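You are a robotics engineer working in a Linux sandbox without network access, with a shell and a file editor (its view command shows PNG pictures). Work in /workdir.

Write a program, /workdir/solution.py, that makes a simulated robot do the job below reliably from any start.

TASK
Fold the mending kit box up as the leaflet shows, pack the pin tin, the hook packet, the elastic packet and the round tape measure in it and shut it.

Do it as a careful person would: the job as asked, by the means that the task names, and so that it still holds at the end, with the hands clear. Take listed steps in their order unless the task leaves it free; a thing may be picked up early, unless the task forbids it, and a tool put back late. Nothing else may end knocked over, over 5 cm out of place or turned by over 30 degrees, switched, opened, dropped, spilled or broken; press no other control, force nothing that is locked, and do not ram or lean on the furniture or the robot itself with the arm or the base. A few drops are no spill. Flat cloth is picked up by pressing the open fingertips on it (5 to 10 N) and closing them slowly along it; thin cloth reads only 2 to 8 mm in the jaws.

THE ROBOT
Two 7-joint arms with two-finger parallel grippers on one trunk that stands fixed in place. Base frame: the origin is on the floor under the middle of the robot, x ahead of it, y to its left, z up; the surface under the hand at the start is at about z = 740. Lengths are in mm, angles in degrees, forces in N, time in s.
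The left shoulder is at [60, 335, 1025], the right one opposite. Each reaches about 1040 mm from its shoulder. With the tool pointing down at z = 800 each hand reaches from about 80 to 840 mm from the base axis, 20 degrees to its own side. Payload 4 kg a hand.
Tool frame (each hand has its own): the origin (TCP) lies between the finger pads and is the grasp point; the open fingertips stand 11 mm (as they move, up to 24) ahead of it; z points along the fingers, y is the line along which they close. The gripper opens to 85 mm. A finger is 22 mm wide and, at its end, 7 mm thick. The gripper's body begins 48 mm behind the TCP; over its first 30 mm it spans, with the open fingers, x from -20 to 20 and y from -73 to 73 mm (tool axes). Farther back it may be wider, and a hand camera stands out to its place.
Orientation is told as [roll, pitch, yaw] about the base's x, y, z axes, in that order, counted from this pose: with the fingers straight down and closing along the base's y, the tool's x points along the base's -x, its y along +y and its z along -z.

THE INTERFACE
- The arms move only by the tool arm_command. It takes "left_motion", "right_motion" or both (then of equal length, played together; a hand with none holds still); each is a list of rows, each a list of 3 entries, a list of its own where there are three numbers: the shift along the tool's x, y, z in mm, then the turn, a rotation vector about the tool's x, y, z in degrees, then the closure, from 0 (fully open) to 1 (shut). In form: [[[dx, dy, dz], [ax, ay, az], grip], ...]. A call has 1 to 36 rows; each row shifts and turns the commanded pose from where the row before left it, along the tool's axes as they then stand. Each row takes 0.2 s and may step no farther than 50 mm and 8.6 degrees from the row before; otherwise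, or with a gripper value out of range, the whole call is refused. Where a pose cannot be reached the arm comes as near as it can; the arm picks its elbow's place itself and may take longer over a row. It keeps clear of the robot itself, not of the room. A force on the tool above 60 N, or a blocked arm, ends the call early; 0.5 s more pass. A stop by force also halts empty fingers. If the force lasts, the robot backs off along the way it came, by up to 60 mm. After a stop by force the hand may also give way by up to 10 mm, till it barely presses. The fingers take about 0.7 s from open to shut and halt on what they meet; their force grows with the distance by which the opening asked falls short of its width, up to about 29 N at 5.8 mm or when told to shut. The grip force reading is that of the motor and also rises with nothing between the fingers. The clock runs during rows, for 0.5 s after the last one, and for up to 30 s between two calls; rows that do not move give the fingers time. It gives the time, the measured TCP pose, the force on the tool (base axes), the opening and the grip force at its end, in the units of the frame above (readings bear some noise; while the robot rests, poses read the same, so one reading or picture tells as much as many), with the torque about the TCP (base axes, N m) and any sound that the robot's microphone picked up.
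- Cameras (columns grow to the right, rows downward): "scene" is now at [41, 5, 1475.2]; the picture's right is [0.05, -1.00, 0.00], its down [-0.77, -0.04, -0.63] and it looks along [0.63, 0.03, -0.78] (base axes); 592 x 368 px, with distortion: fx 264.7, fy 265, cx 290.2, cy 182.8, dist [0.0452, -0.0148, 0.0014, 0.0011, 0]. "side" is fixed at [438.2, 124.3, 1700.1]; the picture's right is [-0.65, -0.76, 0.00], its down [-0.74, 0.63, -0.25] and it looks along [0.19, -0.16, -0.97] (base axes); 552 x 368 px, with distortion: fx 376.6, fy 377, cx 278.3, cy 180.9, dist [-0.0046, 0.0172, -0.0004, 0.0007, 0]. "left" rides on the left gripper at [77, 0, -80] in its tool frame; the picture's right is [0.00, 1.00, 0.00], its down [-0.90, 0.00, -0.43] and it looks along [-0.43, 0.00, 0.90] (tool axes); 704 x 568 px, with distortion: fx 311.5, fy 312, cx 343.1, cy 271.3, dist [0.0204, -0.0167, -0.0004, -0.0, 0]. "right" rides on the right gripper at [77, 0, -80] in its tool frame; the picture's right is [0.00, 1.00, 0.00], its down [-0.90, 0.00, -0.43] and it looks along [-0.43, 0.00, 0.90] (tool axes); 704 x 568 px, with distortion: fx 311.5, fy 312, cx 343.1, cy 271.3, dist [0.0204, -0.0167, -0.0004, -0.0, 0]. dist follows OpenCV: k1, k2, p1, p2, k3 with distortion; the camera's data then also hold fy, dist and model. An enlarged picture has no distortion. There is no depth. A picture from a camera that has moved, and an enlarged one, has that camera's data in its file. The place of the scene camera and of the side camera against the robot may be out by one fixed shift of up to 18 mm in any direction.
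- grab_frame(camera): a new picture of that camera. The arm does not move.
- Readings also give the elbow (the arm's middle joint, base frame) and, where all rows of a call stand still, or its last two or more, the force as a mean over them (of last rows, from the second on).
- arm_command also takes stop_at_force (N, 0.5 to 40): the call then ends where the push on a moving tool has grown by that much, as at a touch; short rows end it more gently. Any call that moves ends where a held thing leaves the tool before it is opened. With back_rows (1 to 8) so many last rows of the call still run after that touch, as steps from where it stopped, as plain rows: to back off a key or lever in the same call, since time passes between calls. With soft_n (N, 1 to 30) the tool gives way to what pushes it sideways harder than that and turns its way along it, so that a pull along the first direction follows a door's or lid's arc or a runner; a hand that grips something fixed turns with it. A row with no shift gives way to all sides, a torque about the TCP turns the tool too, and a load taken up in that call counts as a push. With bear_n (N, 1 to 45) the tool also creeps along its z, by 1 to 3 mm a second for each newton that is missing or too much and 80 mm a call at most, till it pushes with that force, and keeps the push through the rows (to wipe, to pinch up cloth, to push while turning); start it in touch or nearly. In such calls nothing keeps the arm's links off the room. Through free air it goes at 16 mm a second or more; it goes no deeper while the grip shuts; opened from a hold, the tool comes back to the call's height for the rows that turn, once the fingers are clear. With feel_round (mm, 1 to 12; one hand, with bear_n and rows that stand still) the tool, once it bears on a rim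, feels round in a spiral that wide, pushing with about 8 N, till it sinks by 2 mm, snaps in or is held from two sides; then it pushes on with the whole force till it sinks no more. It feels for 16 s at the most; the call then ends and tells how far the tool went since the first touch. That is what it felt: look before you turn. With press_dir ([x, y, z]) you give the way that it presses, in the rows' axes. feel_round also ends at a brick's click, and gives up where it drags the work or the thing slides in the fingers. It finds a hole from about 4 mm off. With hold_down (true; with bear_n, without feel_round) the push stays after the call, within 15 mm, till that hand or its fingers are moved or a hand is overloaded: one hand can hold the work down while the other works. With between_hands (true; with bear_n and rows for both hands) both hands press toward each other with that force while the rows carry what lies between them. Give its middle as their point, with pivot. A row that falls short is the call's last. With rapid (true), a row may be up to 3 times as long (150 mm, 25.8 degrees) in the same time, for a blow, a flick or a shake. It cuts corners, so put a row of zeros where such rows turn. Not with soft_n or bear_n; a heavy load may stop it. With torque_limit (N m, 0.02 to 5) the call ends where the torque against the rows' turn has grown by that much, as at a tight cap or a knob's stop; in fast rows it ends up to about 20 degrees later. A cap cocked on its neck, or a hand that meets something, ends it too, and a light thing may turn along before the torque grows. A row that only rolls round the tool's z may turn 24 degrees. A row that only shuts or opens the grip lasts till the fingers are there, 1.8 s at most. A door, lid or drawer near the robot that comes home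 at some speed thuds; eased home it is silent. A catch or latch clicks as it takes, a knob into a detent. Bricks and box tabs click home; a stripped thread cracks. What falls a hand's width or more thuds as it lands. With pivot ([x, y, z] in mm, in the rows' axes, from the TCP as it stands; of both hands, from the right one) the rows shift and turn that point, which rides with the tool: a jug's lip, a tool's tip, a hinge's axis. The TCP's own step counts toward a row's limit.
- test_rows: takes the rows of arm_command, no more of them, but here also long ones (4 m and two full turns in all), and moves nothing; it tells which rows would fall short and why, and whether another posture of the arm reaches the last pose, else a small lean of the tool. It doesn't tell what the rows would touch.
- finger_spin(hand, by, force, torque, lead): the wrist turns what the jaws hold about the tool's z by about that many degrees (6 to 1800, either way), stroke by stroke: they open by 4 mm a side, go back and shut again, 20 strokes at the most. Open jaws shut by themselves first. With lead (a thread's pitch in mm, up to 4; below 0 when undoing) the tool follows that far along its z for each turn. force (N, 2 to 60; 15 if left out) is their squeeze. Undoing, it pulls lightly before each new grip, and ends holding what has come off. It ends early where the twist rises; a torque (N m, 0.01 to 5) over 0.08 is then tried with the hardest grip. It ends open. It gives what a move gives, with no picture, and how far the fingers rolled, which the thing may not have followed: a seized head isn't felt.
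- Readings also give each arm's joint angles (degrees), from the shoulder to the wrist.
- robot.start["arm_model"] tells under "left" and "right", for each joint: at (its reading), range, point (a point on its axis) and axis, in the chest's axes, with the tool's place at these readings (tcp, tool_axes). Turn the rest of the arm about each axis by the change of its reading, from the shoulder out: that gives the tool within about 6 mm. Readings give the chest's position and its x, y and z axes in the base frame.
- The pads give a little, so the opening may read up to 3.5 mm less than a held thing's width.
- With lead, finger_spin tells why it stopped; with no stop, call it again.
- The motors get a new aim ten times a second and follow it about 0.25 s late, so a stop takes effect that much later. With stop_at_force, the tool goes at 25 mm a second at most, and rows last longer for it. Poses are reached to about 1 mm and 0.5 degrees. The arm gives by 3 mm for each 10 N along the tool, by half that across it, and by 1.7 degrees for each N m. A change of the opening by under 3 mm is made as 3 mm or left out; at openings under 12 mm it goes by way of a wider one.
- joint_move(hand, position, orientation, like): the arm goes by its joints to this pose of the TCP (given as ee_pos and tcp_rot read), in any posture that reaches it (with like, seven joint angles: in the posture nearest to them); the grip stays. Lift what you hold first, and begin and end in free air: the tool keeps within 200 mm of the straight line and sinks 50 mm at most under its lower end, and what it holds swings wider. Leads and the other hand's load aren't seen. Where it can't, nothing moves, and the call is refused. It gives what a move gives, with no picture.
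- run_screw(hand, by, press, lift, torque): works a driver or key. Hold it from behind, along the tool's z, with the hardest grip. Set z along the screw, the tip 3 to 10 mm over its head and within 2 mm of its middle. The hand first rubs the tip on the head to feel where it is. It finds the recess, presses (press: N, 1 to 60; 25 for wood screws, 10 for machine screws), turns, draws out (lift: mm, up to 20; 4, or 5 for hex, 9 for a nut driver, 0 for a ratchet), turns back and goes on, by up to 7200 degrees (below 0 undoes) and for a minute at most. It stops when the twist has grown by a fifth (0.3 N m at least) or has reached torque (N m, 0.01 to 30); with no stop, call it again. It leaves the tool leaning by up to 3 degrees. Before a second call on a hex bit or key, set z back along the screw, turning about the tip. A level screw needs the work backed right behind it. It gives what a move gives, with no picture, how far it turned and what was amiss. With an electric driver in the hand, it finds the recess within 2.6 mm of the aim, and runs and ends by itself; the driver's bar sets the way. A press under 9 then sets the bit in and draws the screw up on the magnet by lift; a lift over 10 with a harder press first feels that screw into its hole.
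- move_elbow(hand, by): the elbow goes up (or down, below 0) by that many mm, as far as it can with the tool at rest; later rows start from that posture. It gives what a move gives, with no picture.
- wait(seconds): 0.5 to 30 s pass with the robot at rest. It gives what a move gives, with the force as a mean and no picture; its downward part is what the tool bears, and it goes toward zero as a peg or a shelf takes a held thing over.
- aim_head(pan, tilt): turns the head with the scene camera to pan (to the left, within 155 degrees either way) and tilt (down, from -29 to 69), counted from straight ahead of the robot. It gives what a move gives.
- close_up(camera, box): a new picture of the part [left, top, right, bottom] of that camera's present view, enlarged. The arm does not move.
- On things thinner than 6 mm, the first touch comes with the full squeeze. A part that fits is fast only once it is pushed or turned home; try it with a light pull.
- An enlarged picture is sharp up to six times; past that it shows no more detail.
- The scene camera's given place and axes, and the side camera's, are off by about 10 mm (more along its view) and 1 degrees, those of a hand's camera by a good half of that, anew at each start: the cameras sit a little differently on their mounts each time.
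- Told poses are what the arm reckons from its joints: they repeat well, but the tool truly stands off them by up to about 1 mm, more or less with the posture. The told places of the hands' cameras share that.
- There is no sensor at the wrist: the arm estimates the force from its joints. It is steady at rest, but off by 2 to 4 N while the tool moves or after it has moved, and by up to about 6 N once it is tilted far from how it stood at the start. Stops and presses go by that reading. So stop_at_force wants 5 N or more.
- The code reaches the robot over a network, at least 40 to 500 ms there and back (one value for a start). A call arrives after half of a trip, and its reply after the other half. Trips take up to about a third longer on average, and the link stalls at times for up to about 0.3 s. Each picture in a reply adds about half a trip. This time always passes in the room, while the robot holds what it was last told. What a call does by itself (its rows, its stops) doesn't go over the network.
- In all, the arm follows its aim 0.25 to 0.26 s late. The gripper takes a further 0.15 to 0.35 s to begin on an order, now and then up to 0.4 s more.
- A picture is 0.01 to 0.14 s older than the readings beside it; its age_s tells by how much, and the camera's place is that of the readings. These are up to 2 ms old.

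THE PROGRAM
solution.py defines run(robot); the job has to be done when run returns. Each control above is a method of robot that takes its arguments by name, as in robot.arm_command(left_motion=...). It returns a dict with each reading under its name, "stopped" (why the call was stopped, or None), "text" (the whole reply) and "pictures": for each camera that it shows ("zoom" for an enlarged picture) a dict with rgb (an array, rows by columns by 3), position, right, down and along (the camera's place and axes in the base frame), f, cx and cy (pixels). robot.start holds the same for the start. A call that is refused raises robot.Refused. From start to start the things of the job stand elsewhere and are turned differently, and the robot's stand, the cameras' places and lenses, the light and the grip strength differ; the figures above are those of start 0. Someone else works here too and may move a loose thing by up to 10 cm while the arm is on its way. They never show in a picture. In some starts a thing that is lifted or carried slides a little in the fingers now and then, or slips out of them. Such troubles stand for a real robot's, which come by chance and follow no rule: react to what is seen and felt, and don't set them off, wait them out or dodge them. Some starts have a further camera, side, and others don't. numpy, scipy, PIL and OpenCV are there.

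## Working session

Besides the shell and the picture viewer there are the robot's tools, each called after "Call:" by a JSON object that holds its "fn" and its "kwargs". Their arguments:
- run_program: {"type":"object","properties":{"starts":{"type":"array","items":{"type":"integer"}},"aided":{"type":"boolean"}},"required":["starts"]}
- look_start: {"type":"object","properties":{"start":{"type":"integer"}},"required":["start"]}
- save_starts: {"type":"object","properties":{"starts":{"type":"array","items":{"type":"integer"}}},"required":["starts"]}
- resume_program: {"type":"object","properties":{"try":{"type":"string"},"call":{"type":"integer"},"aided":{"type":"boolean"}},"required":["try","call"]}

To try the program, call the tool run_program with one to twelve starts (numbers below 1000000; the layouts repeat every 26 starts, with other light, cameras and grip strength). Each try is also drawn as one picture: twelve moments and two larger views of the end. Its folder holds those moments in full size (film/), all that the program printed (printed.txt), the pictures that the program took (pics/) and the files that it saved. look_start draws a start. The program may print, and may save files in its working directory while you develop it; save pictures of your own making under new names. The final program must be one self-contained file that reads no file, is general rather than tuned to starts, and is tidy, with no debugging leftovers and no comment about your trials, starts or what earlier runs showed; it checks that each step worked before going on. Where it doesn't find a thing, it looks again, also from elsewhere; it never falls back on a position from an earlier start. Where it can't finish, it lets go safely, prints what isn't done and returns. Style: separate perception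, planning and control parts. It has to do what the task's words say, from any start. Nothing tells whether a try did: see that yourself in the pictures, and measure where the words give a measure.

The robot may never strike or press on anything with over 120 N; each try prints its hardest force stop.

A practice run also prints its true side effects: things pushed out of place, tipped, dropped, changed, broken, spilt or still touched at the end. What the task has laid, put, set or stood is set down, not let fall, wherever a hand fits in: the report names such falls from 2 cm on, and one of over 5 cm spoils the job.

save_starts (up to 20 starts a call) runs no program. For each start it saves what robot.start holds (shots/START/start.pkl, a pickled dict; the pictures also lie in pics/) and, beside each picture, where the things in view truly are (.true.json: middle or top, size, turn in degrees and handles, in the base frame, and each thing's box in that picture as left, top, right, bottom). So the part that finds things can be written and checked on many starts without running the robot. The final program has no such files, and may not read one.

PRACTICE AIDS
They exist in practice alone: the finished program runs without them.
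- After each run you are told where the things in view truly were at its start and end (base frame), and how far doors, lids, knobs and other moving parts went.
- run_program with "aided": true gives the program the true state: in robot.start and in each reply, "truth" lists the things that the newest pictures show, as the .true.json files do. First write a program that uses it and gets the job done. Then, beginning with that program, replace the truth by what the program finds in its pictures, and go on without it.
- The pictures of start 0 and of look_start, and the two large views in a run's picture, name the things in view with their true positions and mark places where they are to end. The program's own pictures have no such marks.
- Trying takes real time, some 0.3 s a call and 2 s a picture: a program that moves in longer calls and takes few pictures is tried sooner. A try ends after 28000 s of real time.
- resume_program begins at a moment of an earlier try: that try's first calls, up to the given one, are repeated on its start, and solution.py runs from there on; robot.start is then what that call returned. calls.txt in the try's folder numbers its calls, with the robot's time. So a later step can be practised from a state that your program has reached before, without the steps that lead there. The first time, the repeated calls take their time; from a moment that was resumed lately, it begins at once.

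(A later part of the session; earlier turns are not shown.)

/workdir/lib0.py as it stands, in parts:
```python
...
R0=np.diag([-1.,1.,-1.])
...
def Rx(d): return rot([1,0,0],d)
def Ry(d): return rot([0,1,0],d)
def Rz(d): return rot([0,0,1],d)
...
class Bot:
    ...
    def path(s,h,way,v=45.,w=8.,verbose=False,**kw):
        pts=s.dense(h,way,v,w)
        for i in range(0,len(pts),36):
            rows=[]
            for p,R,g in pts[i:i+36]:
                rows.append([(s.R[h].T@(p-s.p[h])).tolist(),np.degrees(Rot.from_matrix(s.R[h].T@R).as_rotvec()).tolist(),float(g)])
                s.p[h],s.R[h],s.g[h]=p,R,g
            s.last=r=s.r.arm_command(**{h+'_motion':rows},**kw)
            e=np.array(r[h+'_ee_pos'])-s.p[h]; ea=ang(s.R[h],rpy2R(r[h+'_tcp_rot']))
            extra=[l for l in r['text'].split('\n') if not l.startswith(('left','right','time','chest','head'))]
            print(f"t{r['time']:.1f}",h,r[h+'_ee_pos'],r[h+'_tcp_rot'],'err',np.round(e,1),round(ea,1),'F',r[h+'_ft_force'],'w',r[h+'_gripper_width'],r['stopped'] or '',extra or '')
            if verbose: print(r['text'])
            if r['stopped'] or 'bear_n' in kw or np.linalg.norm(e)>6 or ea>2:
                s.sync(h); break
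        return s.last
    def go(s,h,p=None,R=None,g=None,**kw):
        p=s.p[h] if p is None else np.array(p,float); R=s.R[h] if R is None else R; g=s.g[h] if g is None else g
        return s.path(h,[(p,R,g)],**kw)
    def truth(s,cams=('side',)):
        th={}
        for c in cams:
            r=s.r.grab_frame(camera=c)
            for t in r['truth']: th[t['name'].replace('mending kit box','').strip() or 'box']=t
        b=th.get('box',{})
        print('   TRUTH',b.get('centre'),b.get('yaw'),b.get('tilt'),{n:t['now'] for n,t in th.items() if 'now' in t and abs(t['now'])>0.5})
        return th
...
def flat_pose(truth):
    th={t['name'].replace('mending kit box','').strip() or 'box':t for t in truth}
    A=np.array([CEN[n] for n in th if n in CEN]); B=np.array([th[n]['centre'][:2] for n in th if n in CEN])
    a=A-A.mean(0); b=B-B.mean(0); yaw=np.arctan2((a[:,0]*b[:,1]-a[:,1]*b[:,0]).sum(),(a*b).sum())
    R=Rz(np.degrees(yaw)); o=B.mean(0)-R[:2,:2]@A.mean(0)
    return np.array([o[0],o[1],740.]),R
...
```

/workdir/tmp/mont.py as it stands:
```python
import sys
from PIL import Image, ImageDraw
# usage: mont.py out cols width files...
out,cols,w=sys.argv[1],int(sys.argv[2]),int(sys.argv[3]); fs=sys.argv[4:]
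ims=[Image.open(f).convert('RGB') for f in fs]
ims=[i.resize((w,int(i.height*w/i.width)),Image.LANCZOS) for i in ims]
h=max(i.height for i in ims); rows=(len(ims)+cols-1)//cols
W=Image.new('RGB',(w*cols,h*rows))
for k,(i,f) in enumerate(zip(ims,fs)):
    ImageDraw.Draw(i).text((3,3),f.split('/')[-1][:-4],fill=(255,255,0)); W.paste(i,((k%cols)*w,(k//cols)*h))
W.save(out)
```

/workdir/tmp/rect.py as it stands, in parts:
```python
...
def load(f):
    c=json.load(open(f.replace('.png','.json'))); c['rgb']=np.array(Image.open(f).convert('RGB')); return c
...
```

```bash
cd /workdir; head -24 runs/006_start5/printed.txt; python3 tmp/mont.py tmp/a.png 2 592 $(ls runs/006_start5/pics/*zoom.png | head -2)
```

```text
[637.03637398 -14.20675003 740.        ] [[ 0.99577109  0.09186911  0.        ]
 [-0.09186911  0.99577109  0.        ]
 [ 0.          0.          1.        ]]
t1.9 left [643.8, 54.6, 819.2] [-35.0, 0.2, -5.3] err [ 0.4  0.2 -0.6] 0.2 F [-1.1, -0.6, 0.6] w 0.0  
t2.9 left [643.5, 54.3, 771.5] [-35.1, 0.1, -5.3] err [ 0.1 -0.1 -0.3] 0.1 F [-2.4, 1.1, 1.3] w 0.0  
t3.7 left [643.5, 54.6, 767.7] [-35.0, 0.1, -5.2] err [ 0.1  0.2 -0.1] 0.1 F [-1.4, -0.1, 0.6] w 0.0  
t4.5 left [643.2, 54.4, 765.5] [-35.0, 0.1, -5.2] err [-0.2  0.  -0.3] 0.1 F [-1.6, 1.0, 2.2] w 0.0  
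t5.2 left [643.5, 54.7, 764.6] [-35.0, 0.1, -5.2] err [ 0.1  0.3 -0.2] 0.1 F [-0.7, 0.8, 1.6] w 0.0  
t6.0 left [643.5, 54.7, 764.4] [-35.0, 0.1, -5.2] err [0.1 0.3 0.6] 0.1 F [-1.1, 1.0, 3.0] w 0.0  
t6.8 left [643.5, 54.7, 764.2] [-35.1, 0.1, -5.2] err [0.1 0.3 1.4] 0.2 F [-1.6, 1.1, 5.0] w 0.0  
t9.3 right [475.1, -28.9, 824.5] [0.0, -0.1, -5.3] err [0.1 0.5 0.3] 0.1 F [-0.3, -0.2, 0.3] w 0.0  
t10.2 right [474.9, -28.9, 770.0] [0.0, 0.0, -5.3] err [-0.1  0.5 -0.2] 0.0 F [1.0, -0.1, 0.8] w 0.0  
t11.8 right [474.9, -29.2, 766.6] [0.0, 0.0, -5.3] err [-0.1  0.2 -0.6] 0.0 F [1.8, -0.8, 0.3] w 0.0  
t12.5 right [475.1, -29.4, 765.9] [0.0, -0.1, -5.3] err [ 0.1 -0.  -0.3] 0.1 F [-0.3, -0.4, -0.4] w 0.0  
t13.3 right [474.8, -29.5, 764.6] [0.0, -0.1, -5.3] err [-0.2 -0.1 -0.6] 0.1 F [1.6, -0.9, 0.5] w 0.0  
t14.2 right [474.9, -29.3, 764.4] [0.0, -0.1, -5.3] err [-0.1  0.1  0.2] 0.1 F [3.1, -0.1, 1.8] w 0.0  
t15.0 right [474.9, -29.3, 764.4] [0.0, -0.1, -5.3] err [-0.1  0.1  1.2] 0.1 F [3.0, -0.5, 2.8] w 0.0  
t15.7 right [474.9, -29.3, 764.4] [0.0, -0.1, -5.3] err [-0.1  0.1  0.2] 0.1 F [2.8, -0.5, 2.9] w 0.0  
t16.6 right [485.0, -30.0, 764.6] [0.1, 0.0, -5.3] err [-0.9  0.4  0.4] 0.1 F [-0.5, 0.0, 3.5] w 0.0  
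t17.4 right [488.6, -30.0, 764.7] [0.0, 0.0, -5.3] err [-0.3  0.7  0.5] 0.0 F [-1.7, -0.9, 2.9] w 0.0  
t18.2 right [489.4, -30.4, 764.5] [0.0, 0.0, -5.3] err [-1.5  0.5  0.3] 0.0 F [-3.1, 0.9, 4.9] w 0.0  
t18.9 right [490.7, -30.3, 764.6] [-0.1, 0.1, -5.3] err [-2.2  0.7  0.4] 0.1 F [-4.0, -0.1, 5.1] w 0.0  
   TRUTH [638.0, -14.0, 741.0] -5.0 0 {}
t19.8 right [492.9, -31.1, 767.1] [-0.1, 0.1, -5.3] err [-0.6 -0.  -0.9] 0.1 F [-2.1, -0.4, -0.5] w 0.0  
```

View /workdir/tmp/a.png

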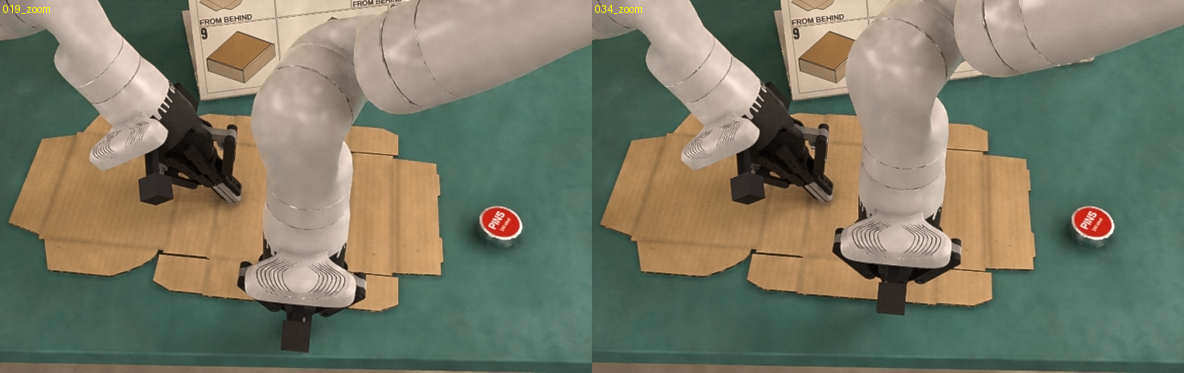

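```bash
cd /workdir; cat lib0.py > solution.py; cat >> solution.py <<'EOF'
def run(robot):
    b=Bot(robot)
    o,B=flat_pose(robot.start['truth'])
    def P(u,v,z,R,L=24.4): return o+B@np.array([u,v,z])-L*R[:,2]
    RL=B@Rx(-35)@Rz(90)@R0
    RR=B@R0
    b.go('left',P(10,55,60,RL,11),RL,0)
    b.go('left',P(10,55,12,RL,11))
    b.go('left',P(10,55,3,RL,11),v=3)
    b.go('left',P(10,55,0,RL,11),v=3)
    b.go('right',P(-160,-30,60,RR),RR,1)
    b.go('right',P(-160,-30,5,RR))
    b.go('right',P(-160,-30,0,RR))
    for u in (-146,-142,-140):
        b.go('right',P(u,-30,0,RR))
    b.truth()
    def arc(a,r): return P(-86.5-r*np.cos(np.radians(a))-11,-30,r*np.sin(np.radians(a)),RR)
    for a in (5,10,20,30):
        b.go('right',arc(a,42),v=4)
        b.truth()
    robot.close_up(camera='scene',box=[230,130,370,260])
    for u in (-120,-97,-80,-65):
        b.go('right',P(u,-30,22,RR),v=10)
        b.truth()
        robot.close_up(camera='scene',box=[230,130,370,260])
        b.go('right',P(-150,-30,22,RR),v=20)
        b.truth()
    robot.wait(seconds=20); b.truth()
    robot.wait(seconds=30); b.truth()
EOF
```

```text
(no output)
```

Call:
{"fn": "run_program", "kwargs": {"starts": [5], "aided": true}}

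```text
start 5: the program ran to its end; ended at 82 s after 44 calls; force stops 0; side effects: kit box is still touched; picture: runs/007_start5/film.png
truly, at the start (base frame, mm): mending kit box middle [637.0, -14.0, 741.0], turned -5.0 degrees; pin tin middle [602.0, -258.0, 749.0], turned -34.0 degrees; mending kit box inside top [637.0, -12.0, 743.0], turned -5.0 degrees; hook packet middle [667.0, -460.0, 749.0], turned -80.0 degrees; elastic packet middle [668.0, 456.0, 749.0], turned 99.0 degrees; round tape measure middle [865.0, 251.0, 749.0], turned -25.0 degrees; mending kit box left lid wing middle [555.0, 195.0, 741.0], turned to 0.0 degrees (shut 90.0, open 0.0); mending kit box left back ear middle [536.0, 96.0, 741.0], turned to 0.0 degrees (shut 90.0, open 0.0); mending kit box lid middle [655.0, 182.0, 741.0], turned to 0.0 degrees (shut 90.0, open 0.0); mending kit box left front ear middle [517.0, -106.0, 741.0], turned to -0.0 degrees (shut 90.0, open 0.0); mending kit box back wall middle [646.0, 87.0, 741.0], turned to -0.0 degrees (shut 90.0, open 0.0); mending kit box inner wall middle [623.0, -170.0, 741.0], turned to 0.0 degrees (shut 90.0, open 0.0); mending kit box wall top middle [625.0, -143.0, 741.0], turned to -0.0 degrees (shut 90.0, open 0.0); mending kit box left side middle [526.0, -4.0, 741.0], turned to 0.0 degrees (shut 90.0, open 0.0); mending kit box lid flap middle [664.0, 273.0, 741.0], turned to 0.0 degrees (shut 90.0, open 0.0); mending kit box front wall middle [628.0, -115.0, 741.0], turned to -0.0 degrees (shut 90.0, open 0.0)
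truly, at the end (base frame, mm): mending kit box middle [641.0, -15.0, 741.0], turned -5.0 degrees; pin tin middle [602.0, -258.0, 749.0], turned -34.0 degrees; mending kit box inside top [641.0, -13.0, 743.0], turned -5.0 degrees; hook packet middle [667.0, -460.0, 749.0], turned -80.0 degrees; elastic packet middle [668.0, 456.0, 749.0], turned 99.0 degrees; round tape measure middle [865.0, 251.0, 749.0], turned -25.0 degrees; mending kit box back wall middle [649.0, 86.0, 741.0], turned to 0.0 degrees (shut 90.0, open 0.0); mending kit box left side middle [530.0, -5.0, 742.0], turned to 1.1 degrees (shut 90.0, open 0.0); mending kit box left front ear middle [521.0, -107.0, 742.0], turned to -0.0 degrees (shut 90.0, open 0.0); mending kit box right back ear middle [760.0, 76.0, 742.0], turned to 0.0 degrees (shut 90.0, open 0.0); mending kit box right side middle [751.0, -24.0, 742.0], turned to 0.0 degrees (shut 90.0, open 0.0); mending kit box left back ear middle [539.0, 95.0, 742.0], turned to 0.0 degrees (shut 90.0, open 0.0); mending kit box lid middle [657.0, 182.0, 742.0], turned to -0.0 degrees (shut 90.0, open 0.0); mending kit box front wall middle [632.0, -116.0, 741.0], turned to -0.0 degrees (shut 90.0, open 0.0); mending kit box right lid wing middle [758.0, 176.0, 742.0], turned to 0.0 degrees (shut 90.0, open 0.0); mending kit box left lid wing middle [557.0, 193.0, 742.0], turned to 0.0 degrees (shut 90.0, open 0.0)
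truly, parts that move: mending kit box left lid wing turns from 90 (shut) to 0 (open) degrees: 0 at the start, 0 to 0 on the way, 0 at the end; mending kit box left back ear turns from 90 (shut) to 0 (open) degrees: 0 at the start, 0 to 0 on the way, 0 at the end; mending kit box lid turns from 90 (shut) to 0 (open) degrees: 0 at the start, 0 to 0 on the way, -0 at the end; mending kit box left front ear turns from 90 (shut) to 0 (open) degrees: -0 at the start, -0 to -0 on the way, -0 at the end; mending kit box back wall turns from 90 (shut) to 0 (open) degrees: -0 at the start, -0 to -0 on the way, 0 at the end; mending kit box inner wall turns from 90 (shut) to 0 (open) degrees: 0 at the start, 0 to 0 on the way, -0 at the end; mending kit box wall top turns from 90 (shut) to 0 (open) degrees: -0 at the start, -0 to -0 on the way, 0 at the end; mending kit box left side turns from 90 (shut) to 0 (open) degrees: 0 at the start, 0 to 1.5 on the way, 1.1 at the end
.0  
t11.2 right [475.5, -29.5, 764.6] [0.0, -0.1, -5.0] err [ 0.5 -0.1  0.2] 0.3 F [-0.1, -1.6, 1.8] w 0.0  
t12.0 right [489.0, -30.3, 764.6] [0.1, 0.0, -5.0] err [0.1 0.4 0.2] 0.3 F [2.1, -0.5, 1.2] w 0.0  
t12.7 right [490.5, -31.0, 764.5] [0.0, 0.2, -5.0] err [-2.4  0.   0.1] 0.3 F [-3.2, 0.4, 2.2] w 0.0  
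t13.5 right [491.5, -31.3, 764.8] [-0.1, 0.3, -5.0] err [-3.4 -0.1  0.4] 0.4 F [-2.3, -1.9, 3.7] w 0.0  
   TRUTH [639.0, -15.0, 741.0] -5.0 0 {}
t14.4 right [492.3, -31.4, 766.1] [-0.1, 0.4, -4.9] err [-3.2 -0.1 -2. ] 0.6 F [-2.8, 0.6, 1.5] w 0.0  
   TRUTH [640.0, -15.0, 741.0] -5.0 0 {'left side': 1.5}
t15.3 right [496.8, -31.8, 772.1] [0.0, -0.1, -5.0] err [ 0.8 -0.5  0.4] 0.3 F [1.9, -1.1, 0.4] w 0.0  
   TRUTH [640.0, -15.0, 741.0] -5.0 0 {'left side': 1.1}
t16.4 right [497.6, -31.3, 779.0] [0.0, -0.1, -5.0] err [-0.3  0.2  0.2] 0.3 F [0.8, -0.2, -0.3] w 0.0  
   TRUTH [640.0, -15.0, 741.0] -5.0 0 {'left side': 1.1}
t17.4 right [500.4, -31.8, 785.5] [0.1, 0.0, -5.0] err [-0.6 -0.   0.1] 0.3 F [0.3, -0.6, 0.2] w 0.0  
   TRUTH [640.0, -15.0, 741.0] -5.0 0 {'left side': 1.1}
t18.6 right [514.3, -32.6, 785.6] [0.1, 0.0, -5.0] err [-0.5  0.5 -0.8] 0.3 F [2.4, -0.5, 1.0] w 0.0  
   TRUTH [640.0, -15.0, 741.0] -5.0 0 {'left side': 1.1}
t19.8 right [484.5, -30.2, 786.4] [0.0, -0.2, -5.0] err [-0.4  0.1  0. ] 0.3 F [0.9, 0.0, 1.4] w 0.0  
   TRUTH [641.0, -15.0, 741.0] -5.0 0 {'left side': 1.1}
t21.7 right [537.1, -35.3, 786.2] [0.0, 0.0, -5.0] err [-0.6 -0.1 -0.2] 0.3 F [0.6, 0.2, 1.8] w 0.0  
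   TRUTH [641.0, -15.0, 741.0] -5.0 0 {'left side': 1.1}
t23.0 right [484.0, -30.4, 786.5] [0.0, -0.2, -5.0] err [-0.9 -0.1  0.1] 0.3 F [0.0, 0.0, 0.2] w 0.0  
   TRUTH [641.0, -15.0, 741.0] -5.0 0 {'left side': 1.1}
t25.1 right [554.1, -37.2, 786.6] [0.0, 0.0, -5.0] err [-0.5 -0.5  0.2] 0.3 F [0.8, -0.3, -0.2] w 0.0  
   TRUTH [641.0, -15.0, 741.0] -5.0 0 {'left side': 1.1}
t26.7 right [484.2, -30.5, 786.3] [0.0, -0.2, -5.0] err [-0.7 -0.2 -0.1] 0.3 F [1.9, -0.3, -0.7] w 0.0  
   TRUTH [641.0, -15.0, 741.0] -5.0 0 {'left side': 1.1}
t29.2 right [568.6, -37.6, 786.1] [0.0, 0.0, -5.0] err [-1.   0.5 -0.3] 0.3 F [0.4, -1.8, 0.5] w 0.0  
   TRUTH [641.0, -15.0, 741.0] -5.0 0 {'left side': 1.1}
t30.9 right [484.3, -30.1, 786.8] [0.0, -0.2, -4.9] err [-0.6  0.2  0.4] 0.4 F [1.9, -0.4, 1.9] w 0.0  
   TRUTH [641.0, -15.0, 741.0] -5.0 0 {'left side': 1.1}
   TRUTH [641.0, -15.0, 741.0] -5.0 0 {'left side': 1.1}
   TRUTH [641.0, -15.0, 741.0] -5.0 0 {'left side': 1.1}
```

```bash
cd /workdir; head -14 runs/007_start5/printed.txt
```

```text
t3.1 left [652.7, 46.4, 808.3] [-0.1, 34.9, 84.7] err [ 0.1  0.5 -0.7] 0.1 F [-2.4, 0.4, 1.2] w 85.2  
t4.1 left [652.3, 45.7, 760.7] [-0.1, 35.1, 84.7] err [-0.3 -0.2 -0.3] 0.1 F [-1.5, 0.2, 2.9] w 85.2  
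t5.3 left [652.7, 45.8, 757.4] [-0.1, 35.0, 84.7] err [ 0.1 -0.1  5.4] 0.1 F [-4.6, 3.4, 10.3] w 85.6  
t6.0 left [652.9, 45.7, 757.2] [0.0, 35.0, 84.7] err [ 0.3 -0.2  8.2] 0.0 F [-6.0, 4.2, 14.8] w 85.6  
t8.6 right [474.8, -29.6, 825.5] [0.0, 0.0, -5.0] err [-0.2 -0.2  1.1] 0.3 F [-0.7, -1.1, 0.8] w 0.0  
t9.7 right [475.2, -29.4, 769.7] [0.0, 0.0, -5.0] err [ 0.2 -0.   0.3] 0.3 F [0.5, 0.6, 0.6] w 0.0  
t11.2 right [475.5, -29.5, 764.6] [0.0, -0.1, -5.0] err [ 0.5 -0.1  0.2] 0.3 F [-0.1, -1.6, 1.8] w 0.0  
t12.0 right [489.0, -30.3, 764.6] [0.1, 0.0, -5.0] err [0.1 0.4 0.2] 0.3 F [2.1, -0.5, 1.2] w 0.0  
t12.7 right [490.5, -31.0, 764.5] [0.0, 0.2, -5.0] err [-2.4  0.   0.1] 0.3 F [-3.2, 0.4, 2.2] w 0.0  
t13.5 right [491.5, -31.3, 764.8] [-0.1, 0.3, -5.0] err [-3.4 -0.1  0.4] 0.4 F [-2.3, -1.9, 3.7] w 0.0  
   TRUTH [639.0, -15.0, 741.0] -5.0 0 {}
t14.4 right [492.3, -31.4, 766.1] [-0.1, 0.4, -4.9] err [-3.2 -0.1 -2. ] 0.6 F [-2.8, 0.6, 1.5] w 0.0  
   TRUTH [640.0, -15.0, 741.0] -5.0 0 {'left side': 1.5}
t15.3 right [496.8, -31.8, 772.1] [0.0, -0.1, -5.0] err [ 0.8 -0.5  0.4] 0.3 F [1.9, -1.1, 0.4] w 0.0  
```

```bash
cd /workdir; cat >> tmp/rect.py <<'EOF'
def unproject(c,uv,z):
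    K=np.array([[c['f'],0,c['cx']],[0,c.get('fy',c['f']),c['cy']],[0,0,1.]])
    n=cv2.undistortPoints(np.array(uv,float).reshape(-1,1,2),K,np.array(c.get('dist',[0]*5),float)).reshape(-1,2)
    d=n[:,:1]*np.array(c['right'])+n[:,1:]*np.array(c['down'])+np.array(c['along']); p=np.array(c['position'])
    return p+d*((z-p[2])/d[:,2:])
EOF
cd tmp; python3 -c "
from rect import *
c=load('../runs/003_start5/pics/007_left.png')
print(unproject(c,[[10,137],[352,135],[690,134],[381,413],[180,447]],740))
"
```

```text
[[ 440.07752457 -349.83369135  740.        ]
 [ 440.17603843   52.9798874   740.        ]
 [ 439.51840971  447.93976294  740.        ]
 [ 803.56676332   94.41239707  740.        ]
 [ 857.76280802 -192.16398736  740.        ]]
```

```bash
cd /workdir; cat lib0.py > solution.py; cat >> solution.py <<'EOF'
def run(robot):
    b=Bot(robot)
    o,B=flat_pose(robot.start['truth'])
    def P(u,v,z,R,L=24.4): return o+B@np.array([u,v,z])-L*R[:,2]
    RL=B@Rx(-35)@Rz(90)@R0
    b.go('left',P(10,55,60,RL,11),RL,0)
    b.go('left',P(10,55,12,RL,11))
    b.go('left',P(10,55,4,RL,11),v=3)
    b.truth()
    o=np.array([530,-14,740.]); B=np.eye(3);  RL=B@Rx(-35)@Rz(90)@R0
    b.go('left',P(10,55,4,RL,11),RL,v=8)
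    b.truth()
    o,B=flat_pose(robot.grab_frame(camera='side')['truth'])
    b.go('left',b.p['left']-[0,0,4])
    RR=B@Ry(-35)@R0
    b.go('right',P(-170,-30,60,RR),RR,1)
    b.go('right',P(-170,-30,-25,RR))
    b.go('right',P(-110,-30,-25,RR),v=10)
    b.truth()
    for z in (-18,-12,-6,0,6,12,18,24):
        b.go('right',P(-110,-30,z,RR),v=3)
        b.truth()
    robot.close_up(camera='scene',box=[230,130,370,260])
    b.go('right',P(-150,-30,24,RR),v=20)
    b.truth()
    RR=B@R0
    b.go('right',P(-150,-30,15,RR),RR)
    for u in (-115,-97,-80,-65,-50):
        b.go('right',P(u,-30,15,RR),v=10)
        b.truth()
        robot.close_up(camera='scene',box=[230,130,370,260])
        b.go('right',P(-150,-30,15,RR),v=20)
        b.truth()
    robot.wait(seconds=20); b.truth()
    robot.wait(seconds=30); b.truth()
EOF
sed -i 's/print(f"t{r\[.time.\]:.1f}",h,r\[h+._ee_pos.\],r\[h+._tcp_rot.\],/print(f"t{r['"'time'"']:.0f}",h[0],r[h+"_ee_pos"],/' lib0.py solution.py; grep -n "print(f" lib0.py
```

```text
40:            print(f"t{r['time']:.0f}",h[0],r[h+"_ee_pos"],'err',np.round(e,1),round(ea,1),'F',r[h+'_ft_force'],'w',r[h+'_gripper_width'],r['stopped'] or '',extra or '')
```

Call:
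{"fn": "run_program", "kwargs": {"starts": [5], "aided": true}}

```text
start 5: the program ran to its end; ended at 106 s after 61 calls; force stops 0; side effects: kit box is still touched; kit box left side is still touched; picture: runs/008_start5/film.png
truly, at the start (base frame, mm): mending kit box middle [637.0, -14.0, 741.0], turned -5.0 degrees; pin tin middle [602.0, -258.0, 749.0], turned -34.0 degrees; mending kit box inside top [637.0, -12.0, 743.0], turned -5.0 degrees; hook packet middle [667.0, -460.0, 749.0], turned -80.0 degrees; elastic packet middle [668.0, 456.0, 749.0], turned 99.0 degrees; round tape measure middle [865.0, 251.0, 749.0], turned -25.0 degrees; mending kit box left lid wing middle [555.0, 195.0, 741.0], turned to 0.0 degrees (shut 90.0, open 0.0); mending kit box left back ear middle [536.0, 96.0, 741.0], turned to 0.0 degrees (shut 90.0, open 0.0); mending kit box lid middle [655.0, 182.0, 741.0], turned to 0.0 degrees (shut 90.0, open 0.0); mending kit box left front ear middle [517.0, -106.0, 741.0], turned to -0.0 degrees (shut 90.0, open 0.0); mending kit box back wall middle [646.0, 87.0, 741.0], turned to -0.0 degrees (shut 90.0, open 0.0); mending kit box inner wall middle [623.0, -170.0, 741.0], turned to 0.0 degrees (shut 90.0, open 0.0); mending kit box wall top middle [625.0, -143.0, 741.0], turned to -0.0 degrees (shut 90.0, open 0.0); mending kit box left side middle [526.0, -4.0, 741.0], turned to 0.0 degrees (shut 90.0, open 0.0); mending kit box lid flap middle [664.0, 273.0, 741.0], turned to 0.0 degrees (shut 90.0, open 0.0); mending kit box front wall middle [628.0, -115.0, 741.0], turned to -0.0 degrees (shut 90.0, open 0.0)
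truly, at the end (base frame, mm): mending kit box middle [602.0, 17.0, 741.0], turned 19.0 degrees; pin tin middle [602.0, -258.0, 749.0], turned -34.0 degrees; mending kit box inside top [602.0, 18.0, 743.0], turned 19.0 degrees; hook packet middle [667.0, -460.0, 749.0], turned -80.0 degrees; elastic packet middle [668.0, 456.0, 749.0], turned 99.0 degrees; round tape measure middle [865.0, 251.0, 749.0], turned -25.0 degrees; mending kit box back wall middle [570.0, 113.0, 741.0], turned to 0.0 degrees (shut 90.0, open 0.0); mending kit box left side middle [498.0, -19.0, 747.0], turned to 13.6 degrees (shut 90.0, open 0.0); mending kit box left back ear middle [466.0, 77.0, 748.0], turned to 1.3 degrees (shut 90.0, open 0.0); mending kit box left front ear middle [531.0, -116.0, 747.0], turned to -0.0 degrees (shut 90.0, open 0.0); mending kit box front wall middle [635.0, -79.0, 741.0], turned to -0.0 degrees (shut 90.0, open 0.0); mending kit box lid middle [539.0, 204.0, 741.0], turned to -0.0 degrees (shut 90.0, open 0.0); mending kit box right side middle [708.0, 53.0, 742.0], turned to 0.5 degrees (shut 90.0, open 0.0); mending kit box right back ear middle [675.0, 148.0, 742.0], turned to 1.2 degrees (shut 90.0, open 0.0); mending kit box left lid wing middle [443.0, 174.0, 742.0], turned to 0.0 degrees (shut 90.0, open 0.0); mending kit box wall top middle [644.0, -105.0, 742.0], turned to 0.0 degrees (shut 90.0, open 0.0)
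truly, parts that move: mending kit box left lid wing turns from 90 (shut) to 0 (open) degrees: 0 at the start, 0 to 0 on the way, 0 at the end; mending kit box left back ear turns from 90 (shut) to 0 (open) degrees: 0 at the start, 0 to 5.8 on the way, 1.3 at the end; mending kit box lid turns from 90 (shut) to 0 (open) degrees: 0 at the start, 0 to 0.1 on the way, -0 at the end; mending kit box left front ear turns from 90 (shut) to 0 (open) degrees: -0 at the start, -0 to -0 on the way, -0 at the end; mending kit box back wall turns from 90 (shut) to 0 (open) degrees: -0 at the start, -0 to 8.1 on the way, 0 at the end; mending kit box inner wall turns from 90 (shut) to 0 (open) degrees: 0 at the start, 0 to 0 on the way, 0 at the end; mending kit box wall top turns from 90 (shut) to 0 (open) degrees: -0 at the start, -0 to -0 on the way, 0 at the end; mending kit box left side turns from 90 (shut) to 0 (open) degrees: 0 at the start, 0 to 42 on the way, 13.6 at the end
94.3, -38.3, 783.8] err [-0.2 -0.  -0.2] 0.1 F [2.6, 0.8, 0.3] w 0.0  ['stops so far: 1']
   TRUTH [588.0, -3.0, 741.0] 8.0 0 {'left back ear': 1.3, 'left side': 17.8, 'right back ear': 1.3}
t35 r [408.7, -38.9, 779.7] err [ 0.3 -0.3  0.3] 0.1 F [2.5, -2.0, -0.5] w 0.0  ['stops so far: 1']
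t37 r [443.3, -39.7, 779.8] err [-0.1 -0.4  0.4] 0.2 F [0.6, -0.6, 1.4] w 0.0  ['stops so far: 1']
   TRUTH [588.0, -3.0, 741.0] 8.0 0 {'left side': 17.8, 'left back ear': 1.3, 'right back ear': 1.3}
t38 r [408.8, -38.7, 779.7] err [ 0.4 -0.1  0.3] 0.4 F [1.9, -0.1, 1.8] w 0.0  ['stops so far: 1']
   TRUTH [588.0, -3.0, 741.0] 8.0 0 {'left side': 17.8, 'left back ear': 1.3, 'right back ear': 1.3}
t40 r [461.2, -40.1, 779.1] err [-0.2 -0.5 -0.3] 0.2 F [1.0, -1.6, 0.5] w 0.0  ['stops so far: 1']
   TRUTH [598.0, 8.0, 741.0] 14.0 0 {'left side': 15.1, 'left back ear': 1.3, 'right back ear': 1.2}
t41 r [407.5, -39.2, 779.4] err [-0.9 -0.6  0. ] 0.4 F [1.8, -0.6, 0.2] w 0.0  ['stops so far: 1']
   TRUTH [598.0, 8.0, 741.0] 14.0 0 {'left back ear': 1.3, 'left side': 15.1, 'right back ear': 1.2}
t43 r [478.2, -39.7, 779.4] err [-0.2  0.2  0. ] 0.3 F [0.2, -0.4, 2.0] w 0.0  ['stops so far: 1']
   TRUTH [602.0, 16.0, 741.0] 18.0 0 {'left side': 14.3, 'left back ear': 1.3, 'right back ear': 1.2}
t45 r [408.3, -39.3, 779.2] err [-0.1 -0.7 -0.2] 0.4 F [1.6, -1.4, 1.1] w 0.0  ['stops so far: 1']
   TRUTH [602.0, 16.0, 741.0] 18.0 0 {'left side': 14.2, 'left back ear': 1.3, 'right back ear': 1.2}
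t48 r [493.0, -40.8, 779.4] err [-0.4 -0.6  0. ] 0.1 F [-0.1, -2.1, 1.7] w 0.0  ['stops so far: 1']
   TRUTH [603.0, 17.0, 741.0] 19.0 0 {'left side': 13.9, 'left back ear': 1.3, 'right back ear': 1.2}
t49 r [408.0, -39.0, 779.1] err [-0.4 -0.4 -0.3] 0.4 F [1.6, 2.3, 1.8] w 0.0  ['stops so far: 1']
   TRUTH [603.0, 17.0, 741.0] 19.0 0 {'left side': 13.9, 'left back ear': 1.3, 'right back ear': 1.2}
t52 r [508.1, -40.5, 779.3] err [-0.3  0.  -0.1] 0.2 F [1.6, -0.3, 0.1] w 0.0  ['stops so far: 1']
   TRUTH [603.0, 17.0, 741.0] 19.0 0 {'left side': 13.7, 'left back ear': 1.3, 'right back ear': 1.2}
t54 r [407.6, -39.1, 779.8] err [-0.8 -0.5  0.4] 0.4 F [0.8, 0.2, 1.8] w 0.0  ['stops so far: 1']
   TRUTH [603.0, 17.0, 741.0] 19.0 0 {'left side': 13.6, 'left back ear': 1.3, 'right back ear': 1.2}
   TRUTH [602.0, 17.0, 741.0] 19.0 0 {'left side': 13.6, 'left back ear': 1.3, 'right back ear': 1.2}
   TRUTH [602.0, 17.0, 741.0] 19.0 0 {'left side': 13.6, 'left back ear': 1.3, 'right back ear': 1.2}
```

```bash
cd /workdir; head -29 runs/008_start5/printed.txt
```

```text
t3 l [652.7, 46.4, 808.3] err [ 0.1  0.5 -0.7] 0.1 F [-2.4, 0.4, 1.2] w 85.2  
t4 l [652.3, 45.7, 760.7] err [-0.3 -0.2 -0.3] 0.1 F [-1.5, 0.2, 2.9] w 85.2  
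t5 l [652.7, 45.8, 757.4] err [ 0.1 -0.1  4.4] 0.1 F [-4.2, 4.0, 8.9] w 85.6  
   TRUTH [637.0, -14.0, 741.0] -5.0 0 {}
t9 l [544.3, 47.2, 757.1] err [ 4.3 -0.1  4.1] 0.6 F [2.4, -0.2, 9.0] w 86.5  
   TRUTH [559.0, -12.0, 741.0] -1.0 0 {}
t10 l [543.5, 47.4, 756.7] err [3.5 0.1 7.7] 0.6 F [-0.9, 1.9, 14.6] w 86.5  
t13 r [374.0, -38.0, 820.2] err [-0.5 -0.1  0.2] 0.2 F [2.1, 0.2, 1.1] w 0.0  
t14 r [374.6, -37.8, 734.6] err [ 0.1  0.1 -0.4] 0.2 F [2.8, 1.2, -0.1] w 0.0  
t16 r [417.3, -39.2, 733.9] err [-17.1  -0.1  -1.1] 1.5 F [-23.9, -3.9, 4.8] w 0.0  
   TRUTH [561.0, -12.0, 741.0] -1.0 0 {'left side': 2.8}
t18 r [418.0, -39.2, 734.9] err [-16.4  -0.1  -7.1] 2.6 F [-35.9, -10.9, 7.8] w 0.0  
   TRUTH [561.0, -11.0, 741.0] 0.0 0 {'left side': 3.9}
t20 r [418.8, -39.1, 736.3] err [-15.6  -0.  -11.7] 3.5 F [0.1, 0.1, -2.0] w 0.0 stopped in row 8 (right hand): the arm was blocked (hand on something outside); the commanded pose is now the measured one ['stops so far: 1', 'stopped in row 8 (right hand): the arm was blocked (hand on something outside); the commanded pose is now the measured one']
   TRUTH [563.0, -11.0, 741.0] 0.0 0 {'left side': 3.6}
t22 r [418.8, -39.1, 736.0] err [-15.6  -0.  -18. ] 0.1 F [2.3, 0.3, -3.3] w 0.0 stopped in row 1 (left hand): the held thing left the tool; the commanded pose is now the measured one ['stops so far: 1', 'stopped in row 1 (left hand): the held thing left the tool; the commanded pose is now the measured one']
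   TRUTH [563.0, -11.0, 742.0] 0.0 0 {'left side': 3.2}
t24 r [419.6, -39.4, 750.7] err [-14.8  -0.3  -9.3] 2.3 F [-16.8, 0.4, -12.8] w 0.0  ['stops so far: 1']
   TRUTH [565.0, -10.0, 748.0] 1.0 5 {'left side': 5.7, 'back wall': 4.8, 'left back ear': 4.2, 'right back ear': 4.6}
t26 r [420.2, -38.9, 757.6] err [-14.2   0.2  -8.4] 2.1 F [-33.3, -3.4, -20.8] w 0.0  ['stops so far: 1']
   TRUTH [566.0, -9.0, 751.0] 1.0 7 {'left side': 7.7, 'back wall': 6.8, 'left back ear': 5.8, 'right back ear': 6.4}
t29 r [460.8, -40.8, 789.4] err [26.4 -1.7 17.4] 4.1 F [-1.0, -1.9, -2.6] w 0.0  ['stops so far: 1']
   TRUTH [592.0, -1.0, 753.0] 9.0 8 {'left side': 42.0, 'back wall': 8.1, 'left back ear': 2.9, 'right back ear': 7.8, 'right side': 0.6}
t31 r [436.5, -37.9, 780.4] err [2.1 1.2 2.4] 0.3 F [2.0, 0.3, -0.2] w 0.0 stopped in row 10 (left hand): the held thing left the tool; the commanded pose is now the measured one ['stops so far: 1', 'stopped in row 10 (left hand): the held thing left the tool; the commanded pose is now the measured one']
   TRUTH [588.0, -3.0, 741.0] 8.0 0 {'left side': 17.8, 'left back ear': 1.3, 'right back ear': 1.3}
t32 r [434.5, -39.5, 783.7] err [ 0.1 -0.4 -0.3] 0.0 F [4.1, 1.4, 0.5] w 0.0  ['stops so far: 1']
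   TRUTH [588.0, -3.0, 741.0] 8.0 0 {'left side': 17.8, 'left back ear': 1.3, 'right back ear': 1.3}
t34 r [394.3, -38.3, 783.8] err [-0.2 -0.  -0.2] 0.1 F [2.6, 0.8, 0.3] w 0.0  ['stops so far: 1']
   TRUTH [588.0, -3.0, 741.0] 8.0 0 {'left back ear': 1.3, 'left side': 17.8, 'right back ear': 1.3}
```

```bash
cd /workdir; sed -i "s/if not l.startswith(('left','right','time','chest','head'))/if not l.startswith(('left_','right_','time','chest','head','stop','left joints','right joints'))/" lib0.py; cat lib0.py > solution.py; cat >> solution.py <<'EOF'
def run(robot):
    b=Bot(robot)
    o,B=flat_pose(robot.start['truth'])
    def P(u,v,z,R,L=24.4): return o+B@np.array([u,v,z])-L*R[:,2]
    RL=B@R0
    b.go('left',P(0,60,60,RL),RL,1)
    b.go('left',P(0,60,8,RL))
    b.go('left',P(0,60,0,RL),v=3)
    b.go('left',b.p['left']+[-118,0,0],v=8)
    b.truth()
    b.go('left',b.p['left']+[0,0,50])
    o,B=flat_pose(robot.grab_frame(camera='side')['truth'])
    if o[0]>545: return
    RL=B@Rx(-35)@Rz(90)@R0
    b.go('left',P(10,55,60,RL,11),RL,0)
    b.go('left',P(10,55,12,RL,11))
    b.go('left',P(10,55,-2,RL,11),v=3)
    RR=B@Ry(-35)@R0
    b.go('right',P(-170,-30,60,RR),RR,1)
    b.go('right',P(-170,-30,-25,RR))
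    b.go('right',P(-120,-30,-25,RR),v=10)
    b.truth()
    for z in (-15,-10,-5,0,6,12,18):
        b.go('right',P(-120+(z+25)*.3,-30,z,RR),v=3)
        b.truth()
    robot.close_up(camera='scene',box=[230,130,370,260])
    b.go('right',P(-150,-30,10,RR),v=20)
    b.truth()
    RR=B@R0
    b.go('right',P(-160,-30,5,RR),RR)
    b.go('right',P(-140,-30,5,RR),RR,v=10)
    b.go('right',P(-130,-30,18,RR),RR,v=10)
    for u in (-115,-97,-80,-65,-50):
        b.go('right',P(u,-30,18,RR),v=10)
        b.truth()
        robot.close_up(camera='scene',box=[230,130,370,260])
        b.go('right',P(-140,-30,18,RR),v=20)
        b.truth()
    robot.wait(seconds=20); b.truth()
    robot.wait(seconds=30); b.truth()
EOF
```

```text
(no output)
```

Call:
{"fn": "run_program", "kwargs": {"starts": [5], "aided": true}}

```text
start 5: the program ran to its end; ended at 10 s after 7 calls; force stops 0; side effects: none; picture: runs/009_start5/film.png
truly, at the start (base frame, mm): mending kit box middle [637.0, -14.0, 741.0], turned -5.0 degrees; pin tin middle [602.0, -258.0, 749.0], turned -34.0 degrees; mending kit box inside top [637.0, -12.0, 743.0], turned -5.0 degrees; hook packet middle [667.0, -460.0, 749.0], turned -80.0 degrees; elastic packet middle [668.0, 456.0, 749.0], turned 99.0 degrees; round tape measure middle [865.0, 251.0, 749.0], turned -25.0 degrees; mending kit box left lid wing middle [555.0, 195.0, 741.0], turned to 0.0 degrees (shut 90.0, open 0.0); mending kit box left back ear middle [536.0, 96.0, 741.0], turned to 0.0 degrees (shut 90.0, open 0.0); mending kit box lid middle [655.0, 182.0, 741.0], turned to 0.0 degrees (shut 90.0, open 0.0); mending kit box left front ear middle [517.0, -106.0, 741.0], turned to -0.0 degrees (shut 90.0, open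 0.0); mending kit box back wall middle [646.0, 87.0, 741.0], turned to -0.0 degrees (shut 90.0, open 0.0); mending kit box inner wall middle [623.0, -170.0, 741.0], turned to 0.0 degrees (shut 90.0, open 0.0); mending kit box wall top middle [625.0, -143.0, 741.0], turned to -0.0 degrees (shut 90.0, open 0.0); mending kit box left side middle [526.0, -4.0, 741.0], turned to 0.0 degrees (shut 90.0, open 0.0); mending kit box lid flap middle [664.0, 273.0, 741.0], turned to 0.0 degrees (shut 90.0, open 0.0); mending kit box front wall middle [628.0, -115.0, 741.0], turned to -0.0 degrees (shut 90.0, open 0.0)
truly, at the end (base frame, mm): mending kit box middle [556.0, -15.0, 742.0], turned -4.0 degrees; pin tin middle [602.0, -258.0, 749.0], turned -34.0 degrees; mending kit box inside top [556.0, -13.0, 743.0], turned -4.0 degrees; hook packet middle [667.0, -460.0, 749.0], turned -80.0 degrees; elastic packet middle [668.0, 456.0, 749.0], turned 99.0 degrees; round tape measure middle [865.0, 251.0, 749.0], turned -25.0 degrees; mending kit box back wall middle [562.0, 87.0, 741.0], turned to -0.0 degrees (shut 90.0, open 0.0); mending kit box left back ear middle [451.0, 93.0, 742.0], turned to 0.0 degrees (shut 90.0, open 0.0); mending kit box left side middle [445.0, -8.0, 742.0], turned to 0.0 degrees (shut 90.0, open 0.0); mending kit box lid middle [568.0, 182.0, 741.0], turned to 0.0 degrees (shut 90.0, open 0.0); mending kit box right back ear middle [673.0, 79.0, 742.0], turned to 0.0 degrees (shut 90.0, open 0.0); mending kit box left lid wing middle [468.0, 192.0, 742.0], turned to 0.0 degrees (shut 90.0, open 0.0); mending kit box right side middle [667.0, -22.0, 742.0], turned to 0.0 degrees (shut 90.0, open 0.0); mending kit box front wall middle [550.0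, -116.0, 742.0], turned to 0.0 degrees (shut 90.0, open 0.0); mending kit box left front ear middle [439.0, -110.0, 742.0], turned to 0.0 degrees (shut 90.0, open 0.0); mending kit box wall top middle [548.0, -143.0, 742.0], turned to 0.0 degrees (shut 90.0, open 0.0)
truly, parts that move: mending kit box left lid wing turns from 90 (shut) to 0 (open) degrees: 0 at the start, 0 to 0 on the way, 0 at the end; mending kit box left back ear turns from 90 (shut) to 0 (open) degrees: 0 at the start, 0 to 0 on the way, 0 at the end; mending kit box lid turns from 90 (shut) to 0 (open) degrees: 0 at the start, 0 to 0 on the way, 0 at the end; mending kit box left front ear turns from 90 (shut) to 0 (open) degrees: -0 at the start, -0 to -0 on the way, 0 at the end; mending kit box back wall turns from 90 (shut) to 0 (open) degrees: -0 at the start, -0 to -0 on the way, -0 at the end; mending kit box inner wall turns from 90 (shut) to 0 (open) degrees: 0 at the start, 0 to 0 on the way, 0 at the end; mending kit box wall top turns from 90 (shut) to 0 (open) degrees: -0 at the start, -0 to -0 on the way, 0 at the end; mending kit box left side turns from 90 (shut) to 0 (open) degrees: 0 at the start, 0 to 0 on the way, 0 at the end
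t2 l [643.0, 46.7, 825.4] err [0.5 1.2 1. ] 0.4 F [-1.2, -0.5, 1.3] w 0.0  
t4 l [642.6, 46.3, 772.7] err [0.1 0.8 0.3] 0.4 F [0.2, -0.4, 0.2] w 0.0  
t5 l [643.1, 46.5, 766.1] err [0.6 1.  1.7] 0.3 F [-2.3, 0.8, 5.4] w 0.0  
t8 l [525.9, 46.6, 766.4] err [1.4 1.1 2. ] 0.3 F [1.1, -0.9, 4.2] w 0.0  
   TRUTH [556.0, -15.0, 741.0] -4.0 0 {}
t10 l [525.3, 46.3, 813.6] err [ 0.8  0.8 -0.8] 0.2 F [-0.4, 0.6, -0.3] w 0.0
```

```bash
cd /workdir; head -31 runs/009_start5/printed.txt
```

```text
t2 l [643.0, 46.7, 825.4] err [0.5 1.2 1. ] 0.4 F [-1.2, -0.5, 1.3] w 0.0  
t4 l [642.6, 46.3, 772.7] err [0.1 0.8 0.3] 0.4 F [0.2, -0.4, 0.2] w 0.0  
t5 l [643.1, 46.5, 766.1] err [0.6 1.  1.7] 0.3 F [-2.3, 0.8, 5.4] w 0.0  
t8 l [525.9, 46.6, 766.4] err [1.4 1.1 2. ] 0.3 F [1.1, -0.9, 4.2] w 0.0  
   TRUTH [556.0, -15.0, 741.0] -4.0 0 {}
t10 l [525.3, 46.3, 813.6] err [ 0.8  0.8 -0.8] 0.2 F [-0.4, 0.6, -0.3] w 0.0  
```

```bash
cd /workdir; python3 - <<'EOF'
s=open('solution.py').read()
s=s.replace("""    b.go('left',b.p['left']+[-118,0,0],v=8)
    b.truth()
""","""    b.go('left',b.p['left']+[-100,0,-2],v=3)
    b.truth()
    for i in range(4):
        x=b.truth()['box']['centre'][0]
        if x<531: break
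        b.go('left',b.p['left']+[527-x,0,0],v=3)
""")
open('solution.py','w').write(s)
EOF
```

```text
(no output)
```

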